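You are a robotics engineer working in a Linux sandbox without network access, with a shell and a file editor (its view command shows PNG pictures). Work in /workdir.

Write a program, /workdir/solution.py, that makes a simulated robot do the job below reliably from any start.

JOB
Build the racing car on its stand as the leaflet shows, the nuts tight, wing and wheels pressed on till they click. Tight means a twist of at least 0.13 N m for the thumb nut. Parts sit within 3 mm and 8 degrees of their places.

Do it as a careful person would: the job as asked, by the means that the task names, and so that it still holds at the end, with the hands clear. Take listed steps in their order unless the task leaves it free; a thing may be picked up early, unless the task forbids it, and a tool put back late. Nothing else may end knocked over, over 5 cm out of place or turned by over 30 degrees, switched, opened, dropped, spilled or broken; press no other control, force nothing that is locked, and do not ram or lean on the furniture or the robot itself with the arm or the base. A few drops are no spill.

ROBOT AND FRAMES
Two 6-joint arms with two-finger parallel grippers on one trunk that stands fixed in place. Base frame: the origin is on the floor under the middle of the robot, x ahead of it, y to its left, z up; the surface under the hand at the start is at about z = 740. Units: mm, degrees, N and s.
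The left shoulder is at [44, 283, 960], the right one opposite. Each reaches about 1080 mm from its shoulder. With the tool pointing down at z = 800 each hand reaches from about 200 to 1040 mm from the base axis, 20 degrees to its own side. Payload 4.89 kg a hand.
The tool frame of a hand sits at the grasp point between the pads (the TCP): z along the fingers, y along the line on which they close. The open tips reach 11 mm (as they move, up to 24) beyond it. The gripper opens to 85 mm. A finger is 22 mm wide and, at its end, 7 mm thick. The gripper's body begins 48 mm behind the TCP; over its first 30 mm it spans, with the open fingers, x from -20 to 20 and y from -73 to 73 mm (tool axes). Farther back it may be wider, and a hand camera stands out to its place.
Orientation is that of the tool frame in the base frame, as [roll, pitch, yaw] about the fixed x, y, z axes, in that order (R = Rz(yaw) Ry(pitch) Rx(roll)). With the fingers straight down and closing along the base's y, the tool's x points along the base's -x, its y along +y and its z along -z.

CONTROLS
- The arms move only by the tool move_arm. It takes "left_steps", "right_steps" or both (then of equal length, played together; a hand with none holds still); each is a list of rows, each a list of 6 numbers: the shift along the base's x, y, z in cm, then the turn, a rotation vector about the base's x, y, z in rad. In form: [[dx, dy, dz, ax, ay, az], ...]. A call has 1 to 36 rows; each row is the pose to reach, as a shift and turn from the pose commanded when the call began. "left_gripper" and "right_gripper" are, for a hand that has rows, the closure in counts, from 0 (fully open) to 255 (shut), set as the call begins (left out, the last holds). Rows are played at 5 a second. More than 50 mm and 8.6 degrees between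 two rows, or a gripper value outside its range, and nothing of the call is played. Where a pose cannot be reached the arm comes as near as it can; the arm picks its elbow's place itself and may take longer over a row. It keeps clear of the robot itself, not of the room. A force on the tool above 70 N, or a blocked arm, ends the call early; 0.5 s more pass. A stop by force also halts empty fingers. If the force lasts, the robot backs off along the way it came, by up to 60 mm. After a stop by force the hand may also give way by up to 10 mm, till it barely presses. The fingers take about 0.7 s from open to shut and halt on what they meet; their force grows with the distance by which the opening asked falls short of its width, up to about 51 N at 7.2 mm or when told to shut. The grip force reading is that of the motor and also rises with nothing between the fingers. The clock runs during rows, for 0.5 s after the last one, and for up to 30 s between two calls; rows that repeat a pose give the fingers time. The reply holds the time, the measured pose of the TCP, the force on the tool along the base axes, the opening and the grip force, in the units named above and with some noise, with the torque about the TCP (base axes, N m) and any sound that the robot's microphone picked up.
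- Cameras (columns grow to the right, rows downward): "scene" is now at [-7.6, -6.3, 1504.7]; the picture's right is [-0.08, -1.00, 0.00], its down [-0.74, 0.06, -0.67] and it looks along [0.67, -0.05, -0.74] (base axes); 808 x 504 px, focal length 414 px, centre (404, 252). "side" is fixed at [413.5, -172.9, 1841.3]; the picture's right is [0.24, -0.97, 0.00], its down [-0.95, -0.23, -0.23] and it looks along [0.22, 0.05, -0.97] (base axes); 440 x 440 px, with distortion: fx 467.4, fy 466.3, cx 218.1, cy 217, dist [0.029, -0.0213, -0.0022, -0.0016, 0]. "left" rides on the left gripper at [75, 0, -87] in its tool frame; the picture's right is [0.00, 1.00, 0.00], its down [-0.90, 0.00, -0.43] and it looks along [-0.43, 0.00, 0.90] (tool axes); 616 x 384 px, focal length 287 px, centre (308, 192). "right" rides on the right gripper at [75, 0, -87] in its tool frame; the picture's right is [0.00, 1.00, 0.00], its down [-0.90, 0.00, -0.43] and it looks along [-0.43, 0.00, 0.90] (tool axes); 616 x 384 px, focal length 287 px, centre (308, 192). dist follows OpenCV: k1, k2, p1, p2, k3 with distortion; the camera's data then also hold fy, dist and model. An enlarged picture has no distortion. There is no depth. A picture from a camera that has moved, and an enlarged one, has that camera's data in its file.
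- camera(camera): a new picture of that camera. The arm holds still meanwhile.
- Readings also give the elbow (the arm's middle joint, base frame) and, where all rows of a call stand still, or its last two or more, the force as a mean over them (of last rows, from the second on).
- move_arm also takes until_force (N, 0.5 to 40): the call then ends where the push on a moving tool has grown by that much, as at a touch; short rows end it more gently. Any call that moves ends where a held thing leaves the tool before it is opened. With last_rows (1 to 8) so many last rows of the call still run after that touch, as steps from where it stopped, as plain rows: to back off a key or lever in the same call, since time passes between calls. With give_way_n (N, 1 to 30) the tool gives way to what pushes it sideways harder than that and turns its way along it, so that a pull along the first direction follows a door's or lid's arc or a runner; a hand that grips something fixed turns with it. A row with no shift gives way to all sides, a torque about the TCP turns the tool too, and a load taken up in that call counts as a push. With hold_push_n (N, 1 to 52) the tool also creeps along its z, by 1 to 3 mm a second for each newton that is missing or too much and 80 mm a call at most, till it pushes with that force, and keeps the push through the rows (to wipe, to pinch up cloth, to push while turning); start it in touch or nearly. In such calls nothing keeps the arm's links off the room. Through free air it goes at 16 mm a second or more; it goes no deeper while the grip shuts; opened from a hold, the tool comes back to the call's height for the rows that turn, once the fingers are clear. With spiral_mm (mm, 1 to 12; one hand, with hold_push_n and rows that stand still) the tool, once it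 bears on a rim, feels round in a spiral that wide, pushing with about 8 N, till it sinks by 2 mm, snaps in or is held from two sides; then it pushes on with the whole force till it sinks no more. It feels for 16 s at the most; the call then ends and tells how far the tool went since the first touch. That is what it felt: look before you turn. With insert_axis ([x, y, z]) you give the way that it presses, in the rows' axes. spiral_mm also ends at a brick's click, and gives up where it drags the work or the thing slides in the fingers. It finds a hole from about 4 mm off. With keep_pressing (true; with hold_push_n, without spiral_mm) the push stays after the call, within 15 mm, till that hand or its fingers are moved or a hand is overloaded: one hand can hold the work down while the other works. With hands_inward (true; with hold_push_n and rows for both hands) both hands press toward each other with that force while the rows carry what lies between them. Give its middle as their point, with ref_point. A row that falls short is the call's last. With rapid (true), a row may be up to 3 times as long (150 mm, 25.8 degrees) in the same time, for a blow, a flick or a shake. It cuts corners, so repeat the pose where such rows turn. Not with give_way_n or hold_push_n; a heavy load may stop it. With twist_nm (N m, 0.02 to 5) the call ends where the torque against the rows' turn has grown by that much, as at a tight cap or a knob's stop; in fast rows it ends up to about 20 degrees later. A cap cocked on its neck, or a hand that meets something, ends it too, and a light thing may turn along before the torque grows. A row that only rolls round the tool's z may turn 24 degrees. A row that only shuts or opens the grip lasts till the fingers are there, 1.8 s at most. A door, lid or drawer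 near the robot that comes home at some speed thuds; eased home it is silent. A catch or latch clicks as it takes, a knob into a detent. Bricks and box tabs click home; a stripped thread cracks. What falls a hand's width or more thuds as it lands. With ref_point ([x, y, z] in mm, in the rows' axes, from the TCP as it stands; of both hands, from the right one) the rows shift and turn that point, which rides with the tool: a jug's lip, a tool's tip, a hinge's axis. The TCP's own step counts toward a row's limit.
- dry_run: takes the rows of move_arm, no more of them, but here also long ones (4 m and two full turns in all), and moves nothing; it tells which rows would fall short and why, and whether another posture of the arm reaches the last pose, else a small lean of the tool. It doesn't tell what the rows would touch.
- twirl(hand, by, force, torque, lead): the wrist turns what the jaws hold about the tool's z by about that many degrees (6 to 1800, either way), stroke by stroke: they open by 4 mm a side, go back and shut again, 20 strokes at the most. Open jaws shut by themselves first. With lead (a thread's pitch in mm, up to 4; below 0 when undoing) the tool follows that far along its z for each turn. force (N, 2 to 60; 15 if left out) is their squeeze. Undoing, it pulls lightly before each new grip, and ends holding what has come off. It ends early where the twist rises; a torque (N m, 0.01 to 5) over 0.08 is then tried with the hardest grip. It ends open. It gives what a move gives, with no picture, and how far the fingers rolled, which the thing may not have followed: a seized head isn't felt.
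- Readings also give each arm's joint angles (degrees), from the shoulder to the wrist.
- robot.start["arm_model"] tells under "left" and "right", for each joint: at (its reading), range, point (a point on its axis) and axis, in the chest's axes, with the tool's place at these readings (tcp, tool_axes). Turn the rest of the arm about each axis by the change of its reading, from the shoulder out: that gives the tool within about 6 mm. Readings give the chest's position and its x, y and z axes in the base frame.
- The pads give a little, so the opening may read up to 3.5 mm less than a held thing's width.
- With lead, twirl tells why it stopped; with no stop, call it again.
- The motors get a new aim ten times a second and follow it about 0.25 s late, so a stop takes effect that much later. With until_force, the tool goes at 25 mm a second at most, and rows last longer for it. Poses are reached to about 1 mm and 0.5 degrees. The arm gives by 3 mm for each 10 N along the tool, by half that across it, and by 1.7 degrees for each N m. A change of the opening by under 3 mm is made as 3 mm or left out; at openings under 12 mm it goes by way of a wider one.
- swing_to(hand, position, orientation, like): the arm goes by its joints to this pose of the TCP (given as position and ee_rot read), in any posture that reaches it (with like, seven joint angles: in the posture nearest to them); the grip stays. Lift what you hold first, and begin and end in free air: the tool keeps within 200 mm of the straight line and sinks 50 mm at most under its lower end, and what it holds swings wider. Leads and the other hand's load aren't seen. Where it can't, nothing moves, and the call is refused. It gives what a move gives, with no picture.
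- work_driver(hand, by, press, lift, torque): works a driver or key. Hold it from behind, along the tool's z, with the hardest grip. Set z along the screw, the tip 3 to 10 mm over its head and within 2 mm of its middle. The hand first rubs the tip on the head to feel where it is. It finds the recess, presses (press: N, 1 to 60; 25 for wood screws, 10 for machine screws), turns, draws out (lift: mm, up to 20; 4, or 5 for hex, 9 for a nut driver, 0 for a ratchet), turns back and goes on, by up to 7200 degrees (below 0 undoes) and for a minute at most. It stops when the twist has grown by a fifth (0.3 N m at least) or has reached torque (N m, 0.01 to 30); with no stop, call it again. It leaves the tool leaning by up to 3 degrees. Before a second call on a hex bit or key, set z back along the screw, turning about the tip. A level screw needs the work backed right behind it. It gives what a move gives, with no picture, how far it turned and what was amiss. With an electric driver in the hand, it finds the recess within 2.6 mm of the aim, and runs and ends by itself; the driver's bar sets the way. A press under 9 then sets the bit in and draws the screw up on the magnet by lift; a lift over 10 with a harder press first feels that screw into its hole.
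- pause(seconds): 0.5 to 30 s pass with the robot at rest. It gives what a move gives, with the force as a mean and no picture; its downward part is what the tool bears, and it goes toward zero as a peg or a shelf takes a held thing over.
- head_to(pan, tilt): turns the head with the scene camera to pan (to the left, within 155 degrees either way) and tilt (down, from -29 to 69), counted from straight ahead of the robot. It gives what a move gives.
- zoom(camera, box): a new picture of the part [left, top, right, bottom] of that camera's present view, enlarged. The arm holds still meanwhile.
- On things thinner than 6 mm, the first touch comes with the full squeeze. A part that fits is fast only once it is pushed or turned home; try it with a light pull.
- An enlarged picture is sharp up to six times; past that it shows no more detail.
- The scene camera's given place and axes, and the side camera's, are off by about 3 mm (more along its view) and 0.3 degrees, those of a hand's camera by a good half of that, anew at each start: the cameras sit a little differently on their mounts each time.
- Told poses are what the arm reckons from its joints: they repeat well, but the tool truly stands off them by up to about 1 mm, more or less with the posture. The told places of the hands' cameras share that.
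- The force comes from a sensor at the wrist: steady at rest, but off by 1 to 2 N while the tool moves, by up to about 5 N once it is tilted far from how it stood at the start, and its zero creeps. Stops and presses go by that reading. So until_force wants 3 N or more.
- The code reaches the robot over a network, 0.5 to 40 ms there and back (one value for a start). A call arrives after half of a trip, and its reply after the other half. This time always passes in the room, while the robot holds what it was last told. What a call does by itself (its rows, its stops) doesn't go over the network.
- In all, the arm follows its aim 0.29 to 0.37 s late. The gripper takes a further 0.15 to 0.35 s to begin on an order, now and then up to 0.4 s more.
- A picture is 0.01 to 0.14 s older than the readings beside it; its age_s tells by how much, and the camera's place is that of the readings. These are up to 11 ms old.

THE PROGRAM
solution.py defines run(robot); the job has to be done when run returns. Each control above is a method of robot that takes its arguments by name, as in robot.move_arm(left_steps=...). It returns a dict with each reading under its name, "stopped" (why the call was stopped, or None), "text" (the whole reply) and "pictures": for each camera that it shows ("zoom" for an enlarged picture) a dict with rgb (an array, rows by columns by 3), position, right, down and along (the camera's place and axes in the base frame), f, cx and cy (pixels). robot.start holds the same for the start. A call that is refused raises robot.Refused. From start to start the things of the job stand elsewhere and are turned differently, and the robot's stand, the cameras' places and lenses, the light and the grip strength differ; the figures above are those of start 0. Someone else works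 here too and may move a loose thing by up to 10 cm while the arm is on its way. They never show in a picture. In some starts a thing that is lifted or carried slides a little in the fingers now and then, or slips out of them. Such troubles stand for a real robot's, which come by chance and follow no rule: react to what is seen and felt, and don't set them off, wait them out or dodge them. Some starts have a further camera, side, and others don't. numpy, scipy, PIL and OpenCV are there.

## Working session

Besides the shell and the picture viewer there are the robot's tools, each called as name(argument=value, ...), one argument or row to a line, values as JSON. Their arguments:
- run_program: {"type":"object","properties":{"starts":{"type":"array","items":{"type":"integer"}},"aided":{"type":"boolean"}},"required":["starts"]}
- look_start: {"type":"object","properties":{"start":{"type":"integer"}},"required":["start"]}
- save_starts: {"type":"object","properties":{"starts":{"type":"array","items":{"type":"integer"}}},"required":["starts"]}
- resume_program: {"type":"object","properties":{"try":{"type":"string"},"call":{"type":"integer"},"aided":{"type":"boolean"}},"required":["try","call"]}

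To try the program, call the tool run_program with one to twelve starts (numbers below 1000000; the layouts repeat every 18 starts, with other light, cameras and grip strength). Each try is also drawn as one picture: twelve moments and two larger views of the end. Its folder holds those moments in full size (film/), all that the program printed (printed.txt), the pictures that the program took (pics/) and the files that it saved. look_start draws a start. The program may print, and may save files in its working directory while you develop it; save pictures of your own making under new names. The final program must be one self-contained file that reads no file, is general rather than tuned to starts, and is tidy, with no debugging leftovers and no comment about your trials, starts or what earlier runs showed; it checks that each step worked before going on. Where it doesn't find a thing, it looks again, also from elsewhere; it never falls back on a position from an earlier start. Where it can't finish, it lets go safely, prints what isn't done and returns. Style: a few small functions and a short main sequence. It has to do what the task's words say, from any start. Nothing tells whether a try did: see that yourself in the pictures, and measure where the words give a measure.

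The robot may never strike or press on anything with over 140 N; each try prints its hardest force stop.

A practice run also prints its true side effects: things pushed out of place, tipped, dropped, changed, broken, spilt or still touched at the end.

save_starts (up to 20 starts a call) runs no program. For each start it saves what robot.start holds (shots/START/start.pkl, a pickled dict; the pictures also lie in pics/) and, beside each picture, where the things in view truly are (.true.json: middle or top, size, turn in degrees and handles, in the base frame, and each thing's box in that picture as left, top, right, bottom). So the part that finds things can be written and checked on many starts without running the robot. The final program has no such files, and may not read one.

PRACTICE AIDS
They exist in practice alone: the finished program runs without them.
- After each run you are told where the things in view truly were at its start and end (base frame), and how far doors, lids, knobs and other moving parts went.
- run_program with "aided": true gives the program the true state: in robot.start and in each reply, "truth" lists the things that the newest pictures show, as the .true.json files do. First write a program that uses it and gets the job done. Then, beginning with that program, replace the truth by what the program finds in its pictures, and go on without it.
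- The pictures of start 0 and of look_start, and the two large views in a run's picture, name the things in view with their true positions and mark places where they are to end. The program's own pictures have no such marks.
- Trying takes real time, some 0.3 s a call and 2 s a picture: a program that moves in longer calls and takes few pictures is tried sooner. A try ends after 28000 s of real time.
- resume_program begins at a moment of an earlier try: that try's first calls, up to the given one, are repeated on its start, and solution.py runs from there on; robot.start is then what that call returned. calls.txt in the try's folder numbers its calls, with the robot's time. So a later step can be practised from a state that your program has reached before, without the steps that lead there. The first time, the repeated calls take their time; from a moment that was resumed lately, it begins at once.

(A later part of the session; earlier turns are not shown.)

```bash
cd /workdir && wc -l src/* && cat dev/build.py
```

```text
   180 src/a_geometry.py
   117 src/b_models.py
   325 src/c_vision.py
   181 src/d_motion.py
   133 src/e_parts.py
   343 src/f_bench.py
   262 src/g_finding.py
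   515 src/h_steps.py
  2056 total
"""build.py [final | RUN CALL | -] [extra files]: concatenates src/*.py into solution.py (practice build unless 'final')"""
import sys, glob
args = sys.argv[1:] or ['-']
text = ''.join(open(f).read() for f in sorted(glob.glob('/workdir/src/?_*.py')))
if args[0] != 'final':
    wrap = open('/workdir/dev/wrap.py').read()
    if args[0] != '-':
        wrap = wrap.replace('STATE = None', f'STATE = ({args[0]!r}, {int(args[1])})'); args = args[1:]
    text += wrap + ''.join(open(f).read() for f in args[1:])
open('/workdir/solution.py', 'w').write(text); compile(text, 's', 'exec'); print('built', sys.argv[1:])
```

```bash
cd /workdir && cat src/h_steps*
```

```text
# ---------------------------------------------------------------- taking and putting

def lies_as_known(bench, hand, thing):
    """Takes a last look before a grasp and corrects the thing's pose; False if it has moved or gone."""
    kind = thing.kind
    view, = hand.look(around(thing.middle, kind.model.reach + 15))
    view = view.behind(bench.blockers(thing))
    if len(view.visible(kind.model, thing.pose)) < 0.4 * len(view.behind([]).visible(kind.model, thing.pose)):
        return True
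    score, pose = verdict([view], kind.model, kind.colour, thing.pose)
    distance, angle = apart(pose, thing.pose)
    if score < 0.62 * kind.plain or distance > 3.5 or angle > 6:
        return False
    thing.pose = pose
    return True


def pick(bench, thing, grasp):
    """Takes a thing, from where it lies or from the other hand, and draws it clear."""
    hand, giver, planned = grasp.hand, bench.other(grasp.hand), thing.pose
    bench.handled.add(thing.kind)
    bench.failed.append(grasp.tool)
    travel(bench, hand, grasp.way_out, grasp.width + 8)
    thing.sure = giver.load is thing or lies_as_known(bench, hand, thing)
    if not thing.sure:
        raise Trouble(f"the {thing.kind.name} is no longer where it was")
    motion = thing.pose @ inverse(planned)
    hand.way_out, hand.width = motion @ grasp.way_out, grasp.width
    hand.move(hand.way_out)
    blocked = hand.feel(motion @ grasp.tool, 6, 4) and apart(hand.pose, motion @ grasp.tool)[0] > 2
    if not blocked:
        hand.grip(0)
    if blocked or not hand.holds():
        thing.sure = False
        hand.grip(grasp.width + 8)
        raise Trouble(f"the fingers missed the {thing.kind.name}")
    bench.failed.pop()
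    hand.load, hand.hold = thing, grasp.hold @ shift(*(inverse(motion @ grasp.tool) @ hand.pose)[:3, 3] * (1, 0, 1))
    if giver.load is thing:
        let_go(bench, giver)
        park(bench, giver)
    elif thing is not bench.car:
        bench.fixtures += thing.holder()
        bench.loose.remove(thing)
    hand.draw_back()


def withdraw(bench, hand, opening):
    """Sets the fingers to an opening and draws them back from among things."""
    leave = way_out(hand, hand.aim, opening, bench.obstacles(hand))
    hand.load, hand.way_out = None, shift(z=55) @ hand.aim if leave is None else leave
    hand.grip(opening)
    hand.draw_back()


def let_go(bench, hand):
    hand.load.pose = hand.carried().pose
    withdraw(bench, hand, max(hand.opening, hand.width + 4))


def lower(bench, hand, goal):
    """Lets the hand's load down to a pose and leaves it there, or where it touches if it hangs lower than known."""
    thing, hand.way_out = hand.load, hand.aim
    hand.feel(shift(z=5) @ goal @ hand.hold, 5, 4)
    hand.feel(shift(z=-1.5) @ goal @ hand.hold, 3, 1)
    bench.leave(thing)
    let_go(bench, hand)
    thing.pose = goal


def put_down(bench, hand, goal):
    """Stands the hand's load on the table."""
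    travel(bench, hand, shift(z=55) @ goal @ hand.hold)
    sight_load(hand, hand.look(None))
    lower(bench, hand, goal)


def plan_move(bench, thing):
    """A grasp that takes a thing to a free spot on the table, the right way up or nearer to that; or None."""
    kind = thing.kind
    rests = sorted((rest for rest, _ in kind.rests[bool(kind.holder):]), key=kind.tumbled)
    better = [rest for rest in rests if kind.tumbled(rest) < kind.tumbled(thing.pose) - 30]
    ways = [way for rest in better for way in (rest, *kind.leaning(rest))]
    same = max(rests, key=lambda rest: max((rest @ twin)[2, :3] @ thing.pose[2, :3] for twin in kind.twins))
    goals = chain(free_spots(bench, kind, ways, 16) if ways else [], free_spots(bench, kind, [same], 32))
    return plan_grasp(bench, thing, goals, [hand for hand in bench.hands if not hand.load])


def set_aside(bench, thing):
    """Moves a thing to a free spot; returns False if it cannot be got at."""
    for hand in bench.hands:
        park(bench, hand)
    grasp = plan_move(bench, thing)
    if grasp:
        pick(bench, thing, grasp)
        put_down(bench, grasp.hand, grasp.goal)
    return bool(grasp)


def drag(bench, thing):
    """Draws a thing into the open under the shut finger tips; returns False if even they do not get at it."""
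    plan = plan_drag(bench, thing)
    if plan:
        hand, way_in, tool, move = plan
        travel(bench, hand, way_in, 0)
        hand.way_out = hand.aim
        if not hand.feel(tool, 5, 4):
            hand.feel(shift(z=-7) @ tool, 4, 1)
        bench.handled.add(thing.kind)
        thing.pose, thing.sure = move @ thing.pose, False
        play(bench.robot, {hand: hand.line(move @ hand.aim, 4)}, hold_push_n=6)
        hand.aim = hand.pose
        hand.move(shift(z=4) @ hand.aim)
        withdraw(bench, hand, 0)
    return bool(plan)


def hand_over(bench, thing, seat, takers):
    """Has one hand take a tumbled thing and the other take it from there; returns that grasp, or None."""
    for hand in bench.hands:
        park(bench, hand)
    spots = free_spots(bench, thing.kind, [thing.kind.rests[-1][0]], 1)
    for spot, hand in product(spots, sorted(takers, key=lambda hand: hand.sign * thing.middle[1])):
        if grasps := plan_handover(bench, thing, bench.place(thing.kind, seat), hand, (*spot[:2, 3], TABLE + 120)):
            first, second = grasps
            pick(bench, thing, first)
            travel(bench, first.hand, first.goal @ first.hand.hold)
            sight_load(first.hand, first.hand.look(None))
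            first.hand.move(first.goal @ first.hand.hold)
            thing.pose = first.goal
            pick(bench, thing, second)
            return second
    return None


def fetch(bench, kind, seat):
    """Takes a part in a grip with which it can go into its seat; returns the hand and the seat, turned to suit."""
    hands = [hand for hand in bench.hands if not hand.load and (kind is not wheel or hand.sign * seat[1, 3] > 0)]
    for _ in range(6):
        things = sorted(search(bench, kind), key=lambda thing: -hands[0].sign * thing.middle[1])
        for thing in things:
            if grasp := plan_grasp(bench, thing, [bench.place(kind, seat)], hands, seated=True):
                pick(bench, thing, grasp)
                return grasp.hand, inverse(bench.car.pose) @ grasp.goal
        if kind.tumbled(things[0].pose) > 30 and (grasp := hand_over(bench, things[0], seat, hands)):
            return grasp.hand, inverse(bench.car.pose) @ grasp.goal
        neighbours = [other for other in bench.loose if other not in things and other.kind is not aerial
                      and collide(other.kind.model, other.pose, kind.model, things[0].pose, 45)]
        if not any(set_aside(bench, thing) for thing in (*things, *neighbours)) and not drag(bench, things[0]):
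            break
    raise Trouble(f"the {kind.name} cannot be got at")


def off_seat(bench, hand, seat):
    """How far the hand's load stands out of its seat, and its offset to the side."""
    kind = hand.load.kind
    offset = (inverse(bench.place(kind, seat)) @ hand.carried().pose)[:3, 3]
    return -offset @ kind.inward, offset - offset @ kind.inward * np.array(kind.inward)


def insert(bench, hand, seat):
    """Leads the hand's load into its seat. Where it meets the rim, it feels round the spot at which it got deepest."""
    kind = hand.load.kind
    way, across = bench.place(kind, seat)[:3, :3] @ kind.inward, np.linalg.svd([kind.inward])[2][1:].T
    travel(bench, hand, outward(kind, bench.place(kind, seat), kind.travel + 12) @ hand.hold)
    hand.way_out = hand.aim
    centre, least, misses = np.zeros(3), kind.travel - 1.5, 0
    for _ in range(30):
        sight_car(bench, hand, None, around(hand.carried().middle, kind.model.reach + 12))
        if bench.strapped() and bench.misplaced(25, 2.5):
            raise Trouble("the car stands askew")
        hand.idle_force = hand.force
        aside = centre + 0.35 * np.sqrt(misses) * across @ (np.cos(2.4 * misses), np.sin(2.4 * misses))
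        hand.bring(outward(kind, bench.place(kind, seat), kind.travel + 2.5) @ shift(*aside), way)
        hand.feel(shift(*way * (off_seat(bench, hand, seat)[0] - kind.short + 0.3)) @ hand.aim, kind.push, 1)
        left, aside = off_seat(bench, hand, seat)
        if left < kind.short + 2:
            return
        centre, least, misses = (aside, left, 0) if left < least - 0.4 else (centre, least, misses + 1)
        hand.move(shift(*way * (left - kind.travel - 8)) @ hand.aim, 4)
    raise Trouble(f"the {kind.name} does not go in")


# ---------------------------------------------------------------- fastening

def screw_down(bench, hand, seat):
    """Turns the nut that the hand holds down its stud; returns whether it got tight."""
    centred = shift(z=3.5 + tip(hand.width)) @ turn("z", heading(hand.hold) + 180) @ DOWN
    distance, angle = apart(hand.hold, centred)
    if distance > 1.2 or angle > 2.5:
        hand.grip(hand.width + 6)
        hand.steer(outward(nut, bench.car.pose @ seat, nut.short) @ centred)
    upright, rolled = outward(nut, bench.car.pose @ seat, 1.5) @ centred, 0
    for _ in range(9):
        reply = bench.robot.twirl(hand=hand.side, by=720, force=15, torque=0.22, lead=0.7)
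        hand.read(reply)
        hand.aim, rolled = hand.pose, rolled + reply["fingers rolled"]
        if reply["stopped"] and "twist" not in reply["stopped"]:
            break
        if reply["stopped"] and rolled > 1400:
            return True
        hand.steer(upright)
    return False


def brace(bench, helper, kind, seat):
    """Sets a hand's shut fingers on the car to hold it down against a push on this seat; returns the way they push.

    The front gearbox balances a push on the wing. The strap's rib keeps the car between the cheeks of its stand, which
    take a push on a wheel.
    """
    lean = turn("x", -22 * helper.sign)
    if kind is wing:
        spot = shift(-97, 0, 67.4) @ lean @ DOWN @ shift(0, -7.5 * helper.sign)
    else:
        spot = shift(-14 - 0.16 * seat[0, 3], 24, 79.5) @ lean @ turn("z", -90 * helper.sign) @ DOWN @ shift(-10)
    touch = bench.car.pose @ spot @ shift(z=-tip(0))
    way = -UP if kind is wing else touch[:3, 2]
    travel(bench, helper, shift(*-60 * way) @ touch, 0)
    helper.way_out = helper.aim
    if helper.feel(shift(*-6 * way) @ touch, 5, 4):
        raise Trouble(f"the {helper.side} hand met something over the car")
    helper.look()
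    helper.idle_force = helper.force
    helper.feel(shift(*0.5 * way) @ touch, 3, 1)
    return way


def push_with(bench, ways, force, stride=2):
    """Moves both hands by as much as their arms give, so that each pushes along its way with this force alone."""
    paths = {}
    for hand, way in ways.items():
        lacking, along = force * way + hand.force - hand.idle_force, hand.aim[:3, 2]
        step = 0.15 * (lacking + along * (along @ lacking))
        paths[hand] = [shift(*step - way * max(step @ way - stride, 0)) @ hand.aim] * 3
    play(bench.robot, paths)


def press_home(bench, hand, seat):
    """Presses the hand's load on till it clicks, while the other hand pushes as hard to keep the car on its stand.

    The two pushes on either end of the car for the wing have to rise and fall in step, or it tips.
    """
    kind, helper = hand.load.kind, bench.other(hand)
    ways = {hand: (bench.car.pose @ seat)[:3, :3] @ kind.inward, helper: brace(bench, helper, kind, seat)}
    helper.clicked, starts = False, {each: each.pose for each in ways}
    for force in (4, 4, 5, *range(6, 58, 3)) if kind is wing else (10, 19, 28, 37, 46, 54, 54):
        push_with(bench, ways, force, 2 if kind is wing else 4)
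        strayed = any(apart(each.pose, starts[each])[0] > 9 for each in ways)
        if helper.clicked or strayed:
            break
    home = helper.clicked or not strayed and off_seat(bench, hand, seat)[0] < 2
    if home and kind is wheel:
        play(bench.robot, {hand: [hand.pose] * 5}, hand.width + 4)
    else:
        for share in (1, 0.5, *[0] * 8):
            push_with(bench, ways, share * force * (not strayed))
            if all(np.linalg.norm(each.force - each.idle_force) < 2.2 for each in ways):
                break
    play(bench.robot, {helper: [helper.pose, *[shift(*-5 * ways[helper]) @ helper.pose] * 2]})
    if not home:
        raise Trouble(f"the {kind.name} does not click home")


def shows_seated(bench, kind, seat, views, least):
    """Whether the views show a part in its seat, with at least this score."""
    place = bench.car.pose @ seat
    views = [view.behind(shape for shape in view.blockers if shape[0] is not kind.model) for view in views]
    near, far = (verdict(views, kind.model, kind.colour, place, spread)
                 for spread in ((0.5, 0.5, 3, 3, 3, 2), (3, 5, 3, 3, 3, 6)))
    score, pose = far if far[0] > near[0] + 0.12 else near
    move, spin = gap(place, pose)
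    tilt = np.degrees(np.linalg.norm(np.cross(spin, place[:3, :3] @ kind.inward)))
    return score > least and np.linalg.norm(move) < 3 and tilt < 6 and way_round(views, kind.model, pose) is pose


def sits(bench, kind, seat, hand=None):
    """Whether a part is seen in its seat: from where the hand is, or else from the two best sides."""
    thing = Thing(kind, bench.car.pose @ seat)
    if hand is None:
        hand, tool = viewpoint(bench, thing)
        travel(bench, hand, tool, WIDEST)
    _, close = sight_car(bench, hand, None, around(thing.middle, kind.model.reach + 15))
    if shows_seated(bench, kind, seat, [close], 0.4):
        return True
    return shows_seated(bench, kind, seat, two_looks(bench, thing), 0.3)


def square(bench, seat):
    """Nudges the bumper back against both its pins if it lies askew on them, lest it jam there."""
    def fingers(x, z):
        return bench.car.pose @ seat @ shift(x, 0, z) @ turn("y", -12) @ DOWN @ shift(z=-tip(0))

    hand = min(bench.hands, key=lambda hand: strain(hand, fingers(-30, 42)))
    for _ in range(3 * free_line(hand, fingers(-30, 80), fingers(-26, 9), 0, bench.obstacles(hand), 2)):
        travel(bench, hand, fingers(-30, 42), 0)
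        views = sight_car(bench, hand, around(apply(bench.car.pose @ seat, (23, 0, 9)), 70))
        pose = measure(views, BUMPER, bench.car.pose @ seat, (1, 1, 0.3, 0.1, 0.1, 1.5))[0]
        if apart(pose, bench.car.pose @ seat)[1] < 0.35:
            return
        hand.way_out = hand.aim
        hand.move(fingers(-26, 9))
        hand.feel(fingers(-19, 9), 3, 2)
        hand.move(fingers(-26, 9))
        hand.draw_back()


def fit(bench, kind, seat):
    """Does one step of the leaflet, as far as it is still to do, and checks it.

    What has clicked home or got tight is never taken again, as the car would come along.
    """
    hand, tight = None, True
    inspect(bench)
    if not bench.occupied(seat):
        if bench.strapped() and bench.misplaced(1.2 if kind is bumper else 12, 1.6):
            straighten(bench, 1.2)
        hand, seat = fetch(bench, kind, seat)
        insert(bench, hand, seat)
        if kind.snaps:
            press_home(bench, hand, seat)
        if kind is nut:
            tight = screw_down(bench, hand, seat)
        bench.fitted.append((kind, seat))
        let_go(bench, hand)
        bench.other(hand).draw_back()
    if not (sits(bench, *bench.fitted[-1], hand) or kind.snaps or kind is nut and tight):
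        bench.fitted.pop()
        raise Trouble(f"the {kind.name} does not sit in its place")
    if not tight:
        raise Hopeless("the thumb nut does not get tight")
    if kind is bumper:
        square(bench, shift(*seat[:3, 3]))


def lift_back(bench, hand, hold):
    """Grips the strap's rib and lifts the car back into its bed between the cheeks."""
    hand.way_out = hand.aim
    if not hand.feel(bench.car.pose @ hold, 5, 4):
        hand.grip(0)
        with suppress(Trouble):
            for pose in (shift(z=4) @ hand.aim, shift(z=4) @ bench.stand @ hold, bench.stand @ hold):
                hand.move(pose, 1)
        bench.car.pose, hand.way_out = bench.stand, shift(z=60) @ hand.aim
        hand.grip(22)
    hand.draw_back()


def push_back(bench, hand):
    """Slides the car back along its bed with the strap's rib loose between the fingers, as a grip makes it rattle."""
    fork = bench.car.pose @ shift(-14, 24, 71 + tip(52)) @ turn("z", 90) @ DOWN
    slid = (inverse(bench.stand) @ bench.car.pose)[0, 3]
    travel(bench, hand, shift(z=60) @ fork, 52)
    hand.way_out = hand.aim
    if not hand.feel(fork, 5, 4):
        way = -np.sign(slid) * bench.stand[:3, 0]
        hand.feel(shift(*(abs(slid) + 4.3) * way) @ fork, 9, 1)
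        hand.steer(shift(*-3 * way) @ hand.aim)
        bench.car.pose, hand.way_out = shift(*abs(slid) * way) @ bench.car.pose, shift(z=60) @ hand.aim
    hand.draw_back()


def straighten(bench, slack):
    """Sets the car back to where it stood, if the work has shifted it by more than the slack."""
    hand, hold = bench.hands[1], shift(-14, 24, 71 + tip(11.6)) @ DOWN
    inspect(bench)
    for spare in np.linspace(0, 1, 6):
        travel(bench, hand, shift(z=60) @ bench.car.pose @ hold, 22)
        sight_car(bench, hand, None)
        if not bench.misplaced(slack + spare, 1.4):
            return
        if bench.misplaced(np.inf, 1.4):
            lift_back(bench, hand, hold)
        else:
            push_back(bench, hand)
    raise Trouble("the car does not sit straight on its stand")


def fallen(bench, thing):
    """The pose in which a thing comes to rest if it falls straight down."""
    shapes = bench.shapes()
    while thing.bottom > TABLE + 1 and not any(collide(thing.kind.model, thing.pose, *shape, -1) for shape in shapes):
        thing.pose = shift(z=-1.5) @ thing.pose
    return thing.pose


def recover(bench):
    """After a mishap, brings both hands clear and empty."""
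    for hand in bench.hands:
        if hand.load and not hand.holds():
            hand.load.pose = fallen(bench, hand.carried())
            bench.leave(hand.load)
            hand.load = None
        elif hand.load:
            bench.tried.append((hand.load.kind, hand))
    for hand in sorted(bench.hands, key=lambda hand: hand.load is not None):
        hand.draw_back()
        if hand.load:
            kind = hand.load.kind
            rests = [rest for rest, _ in kind.rests[bool(kind.holder):]]
            spots = free_spots(bench, kind, chain(rests, *map(kind.leaning, rests)), 16)
            goals = (arrival(hand, kind, hand.hold, hand.width, spot, bench.obstacles(hand), False) for spot in spots)
            goal = next((goal for goal in goals if goal is not None), None)
            if goal is None:
                raise Trouble(f"there is no room to put the {kind.name} down")
            put_down(bench, hand, goal)


def persist(bench, job, *details):
    """Does a job. After a mishap it tidies up and begins again; after several it doubts where the parts lie."""
    for attempt in range(8):
        try:
            if attempt:
                recover(bench)
            if attempt in (2, 5):
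                for thing in bench.loose:
                    thing.sure = False
            return job(bench, *details)
        except (Trouble, bench.robot.Refused, ValueError, IndexError, cv2.error) as trouble:
            reason = str(trouble)
            print(f"Setback: {reason}.")
    raise Hopeless(reason)


def crowding(bench):
    """The loose things under the car's place or right beside it."""
    return [thing for thing in bench.loose
            if collide(thing.kind.model, thing.pose, CHASSIS, shift(z=-40) @ bench.stand, 20)]


def clear_stand(bench):
    """Finds all parts, and lifts the chassis off if some lie so far under it that no hand gets at them."""
    inspect(bench)
    if bench.car.holder():
        complete = survey(bench, 4)
        for hand in bench.hands:
            park(bench, hand)
        if complete and all(plan_move(bench, thing) for thing in crowding(bench)):
            return
        if not set_aside(bench, bench.car):
            raise Trouble("the chassis cannot be lifted")
    survey(bench)
    while any(set_aside(bench, thing) for thing in crowding(bench)):
        inspect(bench)


def seat_chassis(bench):
    """Puts the chassis on its stand, unless it sits there."""
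    inspect(bench)
    for slack, angle in ((5, 1.5), (5, 1.5), (12, 2.5), (12, 2.5)):
        if not bench.misplaced(slack, angle):
            return
        grasp = plan_grasp(bench, bench.car, [bench.stand], bench.hands, seated=True)
        if not grasp:
            break
        pick(bench, bench.car, grasp)
        insert(bench, grasp.hand, np.eye(4))
        let_go(bench, grasp.hand)
        sight_car(bench, grasp.hand, None)
    raise Trouble("the chassis cannot be set on its stand")


def unseated(bench):
    """Looks the whole car over; gives the steps whose parts are no longer in their seats."""
    views = two_looks(bench, bench.car)
    doubtful = [step for step in bench.fitted if not any(shows_seated(bench, *step, [view], 0.45) for view in views)]
    return [step for step in doubtful if not sits(bench, *step)]


def build(bench, steps):
    """Works a list of steps off. A part that has come out of its seat by then is fitted again, if it lifts freely."""
    for _ in range(3):
        while steps:
            persist(bench, fit, *steps[0])
            steps.pop(0)
        persist(bench, straighten, 1.5)
        steps += persist(bench, unseated)
        if not steps:
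            return
        kinds = {kind for kind, _ in steps}
        if not kinds <= {controller, receiver, servo, motor, aerial}:
            break
        bench.fitted = [(kind, seat) for kind, seat in bench.fitted if kind not in kinds]
    raise Hopeless("not every part has stayed in its place")


def stand_back(bench):
    recover(bench)
    for hand in bench.hands:
        park(bench, hand)


def abandon(bench):
    """Lets down on the spot what a hand could not take to a better place."""
    for hand in bench.hands:
        with suppress(Trouble, bench.robot.Refused):
            if hand.load:
                lower(bench, hand, fallen(bench, hand.carried()))


def run(robot):
    bench, steps = Bench(robot), list(STEPS)
    try:
        persist(bench, find_car)
        persist(bench, clear_stand)
        persist(bench, seat_chassis)
        build(bench, steps)
        print("The car is built.")
    except Hopeless as reason:
        print(f"Stopped because {reason}. Not done: {', '.join(kind.name for kind, _ in steps) or 'centring the car'}.")
    with suppress(Hopeless):
        persist(bench, stand_back)
    abandon(bench)
```

```bash
cd /workdir && cat src/g_finding*
```

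```text
# ---------------------------------------------------------------- finding things

def find_car(bench):
    """Finds the chassis with the head's camera, sets both hands' cameras up over it and measures it."""
    for hand in bench.hands:
        park(bench, hand)
    told = bench.head.first
    bench.eye = shift(*told["position"])
    bench.eye[:3, :3] = Rotation.from_matrix(np.c_[told["right"], told["down"], told["along"]]).as_matrix()
    scene = bench.head.snap(bench.eye)
    rests = [(np.eye(4), 360)]
    sightings = [recognise([scene], CHASSIS, "dark", (x, y, TABLE), rests, 50)
                 for x, y, _ in colour_spots(scene, "dark", 50, 90, 10)]
    for _, seed in ranked(sightings)[:3]:
        poses = [pose for hand in bench.hands if (pose := meet_car(bench, hand, seed)) is not None]
        if len(poses) == 2:
            break
    else:
        raise Trouble("the chassis was not found")
    bench.stand, bench.car = poses[1], Thing(chassis, poses[1], True)
    seen = measure([scene], CHASSIS, bench.stand, (5, 5, 0, 0, 0, 0.3))[0]
    bench.eye = scene.pose = bench.stand @ inverse(seen) @ bench.eye
    leaflet = likeness(scene.behind([(CHASSIS, bench.stand)]), LEAFLET, "white", [bench.stand], 150)[0][1]
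    leaflet = bench.stand @ shift(y=(inverse(bench.stand) @ leaflet)[1, 3])
    leaflet = measure([scene], LEAFLET, leaflet, (0, 15, 0, 0, 0, 0))[0]
    bench.fixtures = [(STAND, bench.stand), (LEAFLET, leaflet), (BACKDROP, bench.stand)]


def meet_car(bench, hand, seed):
    """The pose of the chassis as a hand sees it near the seed, or None."""
    travel(bench, hand, shift(*seed[:2, 3] - (20, 0), TABLE + 220) @ DOWN, WIDEST)
    # The first whole picture sets the camera's tint.
    hand.look(None)
    hand.calibrate()
    view, = hand.look(None)
    view = view.behind(hand.shapes())
    score, pose = recognise([view], CHASSIS, "dark", seed[:3, 3], [(np.eye(4), 360)], 50)
    pose = measure([view], CHASSIS, pose, (2, 2, 1, 0, 0, 1))[0]
    return pose if score > 0.45 else None


def head_views(bench):
    """Enlarged views from the head of all the table round the stand."""
    for hand in bench.hands:
        park(bench, hand)
    tiles = [[(x + dx, y + dy, 20) for dx in (-190, 190) for dy in (-250, 250)]
             for x in (-160, 140) for y in (-190, 190)]
    return [bench.head.snap(bench.eye, apply(bench.stand, tile)) for tile in tiles]


def clashes(bench, thing, pose, depth):
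    """Whether a thing at this pose would lie deeper than this inside something else."""
    return any(collide(thing.kind.model, pose, model, where, -6 if model in (STAND, LEAFLET, CHASSIS) else -depth)
               or model.reach < 80 and apart(pose, where)[0] < 8
               for model, where in bench.shapes(thing) if model not in (RACK, BLOCK))


def needed(bench, thing):
    """The score from which a sighting counts; what lies far out may well belong to other work."""
    return thing.kind.plain - bench.lenience + max(0, np.abs(thing.middle - bench.stand[:3, 3]).max() - 370) / 600


def spot(bench, views, kind, rests):
    """Adds the best sightings of a kind to the loose things, as far as some are missing."""
    sightings, blockers = [], bench.blockers()
    height, size = apply(rests[0][0], kind.model.middle)[2], int(np.clip(kind.model.reach, 24, 45))
    underside = kind.model.solids[0].colour if len(rests) > 1 else None
    for view, colour in product((view.behind(blockers) for view in views), {kind.colour, underside} - {None}):
        sightings += [recognise([view], kind.model, kind.colour, (x, y, TABLE), rests, 0.5 * kind.model.reach + 6)
                      for x, y, _ in colour_spots(view, colour, height, size, kind.count + 4)]
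    for surplus, pose in ranked((score - 0.8 * needed(bench, Thing(kind, pose)), pose) for score, pose in sightings):
        thing = Thing(kind, pose)
        wrong = any(other.kind is kind and np.linalg.norm(other.middle - thing.middle) < 20 for other in bench.refuted)
        if surplus > 0 and bench.missing(kind) and not (wrong or clashes(bench, thing, pose, 2)):
            bench.loose.append(thing)


def look_at(bench, thing, earlier=()):
    """A close view of a thing from the best side that has not been tried."""
    hand, tool = viewpoint(bench, thing, earlier)
    travel(bench, hand, tool, WIDEST)
    view, = hand.look(around(thing.middle, 1.3 * thing.kind.model.reach + 30))
    return view.behind(bench.blockers(thing))


def two_looks(bench, thing):
    first = look_at(bench, thing)
    return first, look_at(bench, thing, [first])


def look_closer(bench, thing, views):
    """Settles how a thing that has been moved lies: a chassis may lean, and a box on its side hide its marks."""
    if thing is bench.car:
        sight_chassis(thing, views)
    for _ in range(3):
        thing.pose = way_round(views, thing.kind.model, thing.pose)
        top = thing.pose[:3, 2]
        if len(thing.kind.model.bodies) > 1 or top[2] < -0.7 or any(view.pose[:3, 2] @ top < -0.35 for view in views):
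            return
        views = [*views, look_at(bench, thing, views)]


def confirm(bench, thing):
    """Has a hand measure a loose thing, and forgets it if it is not there.

    A thing that may have tumbled, or that is hard to make out, is looked at from more than one side.
    """
    kind, handled = thing.kind, thing.kind in bench.handled
    looks, rests = (kind.model, kind.colour), kind.rests if handled else kind.rests[:1]
    views, matches = [look_at(bench, thing)] if handled else [], []
    slack, least = 110 if kind is chassis else 25 + 0.3 * kind.model.reach, needed(bench, thing)
    while len(views) < 3 and (not matches or 0.2 < matches[0][0] < least + 0.1):
        views.insert(0, look_at(bench, thing, views))
        latest = views[:1 + handled]
        matches = ranked([*matches, recognise(latest, *looks, (*thing.middle[:2], TABLE), rests, slack),
                          verdict(latest, *looks, thing.pose)])
    if handled and kind is not chassis and matches[0][0] < least + 0.1:
        score, pose = recognise_askew(views[:2], *looks, thing.pose, slack)
        if not clashes(bench, thing, pose, 5) and Thing(kind, pose).bottom > TABLE - 3:
            matches = ranked([*matches, (score - 0.05, pose)])
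    if matches[0][0] > least:
        thing.pose, thing.sure = matches[0][1], True
        if handled:
            look_closer(bench, thing, views)
    elif thing is bench.car:
        raise Trouble("the chassis cannot be found")
    else:
        bench.loose.remove(thing)
        bench.refuted.append(thing)


def inspect(bench):
    """Has a hand look at each thing whose pose is in doubt."""
    while doubtful := [thing for thing in (bench.car, *bench.loose) if not thing.sure]:
        confirm(bench, max(doubtful, key=lambda thing: (thing.kind is aerial, -thing.middle[1])))


def take_stock(bench, views):
    """Looks for all that is missing in these views; returns whether everything is accounted for."""
    for tumbled in (False, True):
        for _ in range(3):
            for kind in KINDS:
                if bench.missing(kind) and (kind in bench.handled or not tumbled):
                    spot(bench, views, kind, kind.rests[1:] if tumbled else kind.rests[:1])
            refuted = len(bench.refuted)
            inspect(bench)
            if len(bench.refuted) == refuted:
                break
    return not any(map(bench.missing, KINDS))


def sweep(bench):
    """Whole views from the hands, one after the other, that take in the table round the stand."""
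    for (x, y, yaw), side in product(((-30, 170, -90), (-260, 80, 0), (60, 300, 0), (-200, 300, 0)), BOTH):
        hand = bench.hands[side < 0]
        tool = shift(*bench.stand[:2, 3] + (x, y * side), TABLE + 200) @ turn("z", yaw * side) @ DOWN
        if not hand.load and free(hand, tool, WIDEST, bench.obstacles(hand), 15):
            travel(bench, hand, tool, WIDEST)
            yield hand.look(None)


def survey(bench, most=None):
    """Looks from one place after another until everything is accounted for; returns whether it is."""
    bench.refuted.clear()
    return any(take_stock(bench, views) for views in chain([head_views(bench)], islice(sweep(bench), most)))


def search_car(bench, kind):
    """Looks from two sides for a part that may have fallen on the car."""
    views = []
    while len(views) < 2 and bench.missing(kind):
        views.append(look_at(bench, bench.car, views))
        alike = [shape for shape in views[-1].blockers if any(solid.colour == kind.colour for solid in shape[0].solids)]
        for point in colour_spots(views[-1].behind(alike), kind.colour, 60, 30, 6):
            if bench.missing(kind) and (np.abs(apply(inverse(bench.car.pose), point)[:2]) < (160, 80)).all():
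                bench.loose.append(Thing(kind, shift(*point - kind.model.middle)))
                inspect(bench)


def search(bench, kind):
    """The loose things of a kind; any that is missing is looked for in all ways to lie, on the table and the car."""
    inspect(bench)
    for lenience in (0, 0.06, 0.12):
        if bench.missing(kind):
            bench.lenience = max(bench.lenience, lenience)
            bench.handled.add(kind)
            survey(bench, 0)
            search_car(bench, kind)
        if bench.missing(kind):
            survey(bench)
        if things := [thing for thing in bench.loose if thing.kind is kind]:
            return things
    raise Hopeless(f"the {kind.name} cannot be found")


def sight_load(hand, views):
    """Measures how the hand holds its load: much as it was taken, unless a slide along the fingers fits better."""
    views, pivot = [view.behind(hand.shapes()) for view in views], hand.pose @ shift(z=tip(hand.width) - 5)
    model, known, slack = hand.load.kind.model, hand.carried().pose, (0.4, 0.4, 1, 0.3, 2, 0.3)
    pose, share = measure(views, model, known, (0.8, 0.4, 0.3, 0.3, 1, 0.3), pivot)
    for slide, spread, doubt in ((2.5, slack, 0.003), (5, slack, 0.03), (-2.5, slack, 0.03),
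                                 (0, (4, 0.5, 4, 0.5, 6, 0.5), 0.1)):
        slid, better = measure(views, model, shift(*slide * pivot[:3, 2]) @ known, spread, pivot)
        if better > share + doubt and apart(inverse(slid) @ pivot, inverse(pose) @ pivot)[0] > 1.6:
            pose, share = slid, better
    hand.hold = inverse(pose) @ hand.pose
    return share


def sight_chassis(car, views):
    """Measures the chassis, which may have slid along its stand or have ridden up on a cheek.

    The fewer edges show, the better either has to fit to be believed.
    """
    pose = level = shift(*car.pose[:3, 3]) @ turn("z", heading(car.pose))
    doubt, share = 8 / (1 + sum(len(view.visible(CHASSIS, level)) for view in views)), 0
    for slide in sorted(range(-40, 41, 5), key=abs):
        if abs(slide) <= 10 or share < 0.4:
            slid, better = measure(views, CHASSIS, level @ shift(slide), (2, 1, 0.7, 0.1, 0.1, 0.8))
            if better > share + doubt * bool(slide):
                pose, share = slid, better
    tilted, better = measure(views, CHASSIS, pose, (1, 1, 1.5, 2, 2, 0.7))
    if better > share + doubt + 0.015 and apart(tilted, pose)[1] > 0.9:
        pose, share = tilted, better
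    car.sure = share > 0.3
    if not car.sure:
        raise Trouble("the car is not where it should be")
    car.pose = pose


def sight_car(bench, hand, *frames):
    """Measures the chassis anew, and the hand's load; returns the views."""
    views = [view.behind(bench.blockers()) for view in hand.look(*frames)]
    if hand.load is not bench.car:
        sight_chassis(bench.car, views)
    if hand.load:
        sight_load(hand, views)
    return views


def free_spots(bench, kind, ways, most):
    """Poses in which a thing can be left on bare table: so many for each of these ways to lie, the handiest first."""
    view = bench.head.snap(bench.eye).behind(bench.blockers())
    wood = view.from_above(coloured(view.rgb, "wood"), TABLE_GRID) > 0.5
    # The table's front face looks like more table top.
    wood = cv2.medianBlur(np.uint8(wood & np.roll(wood, 12, axis=1)), 5)
    room = 3 * cv2.distanceTransform(wood, cv2.DIST_L2, 5)
    shapes, margin = bench.shapes() + [(CHASSIS, bench.stand)], 20 if kind is chassis else 32
    places = sorted(product(range(-380, 40, 20), range(-320, 321, 20)), key=lambda p: np.hypot(p[0] + 150, 0.8 * p[1]))

    def roomy(pose):
        cells = np.int32((apply(pose, kind.model.points)[:, :2] - TABLE_GRID[0, 0, :2]) / 3)
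        cells = np.clip(cells, 0, np.array(room.shape[::-1]) - 1)
        return (room[cells[:, 1], cells[:, 0]].min() > margin - 8
                and not any(collide(kind.model, pose, *shape, margin) for shape in shapes))

    for way in ways:
        poses = (shift(*bench.stand[:2, 3] + place, TABLE) @ turn("z", yaw) @ way
                 for place, yaw in product(places, (0, 90, -90, 180, 45, -45, 135, -135)))
        yield from islice(filter(roomy, poses), most)
```

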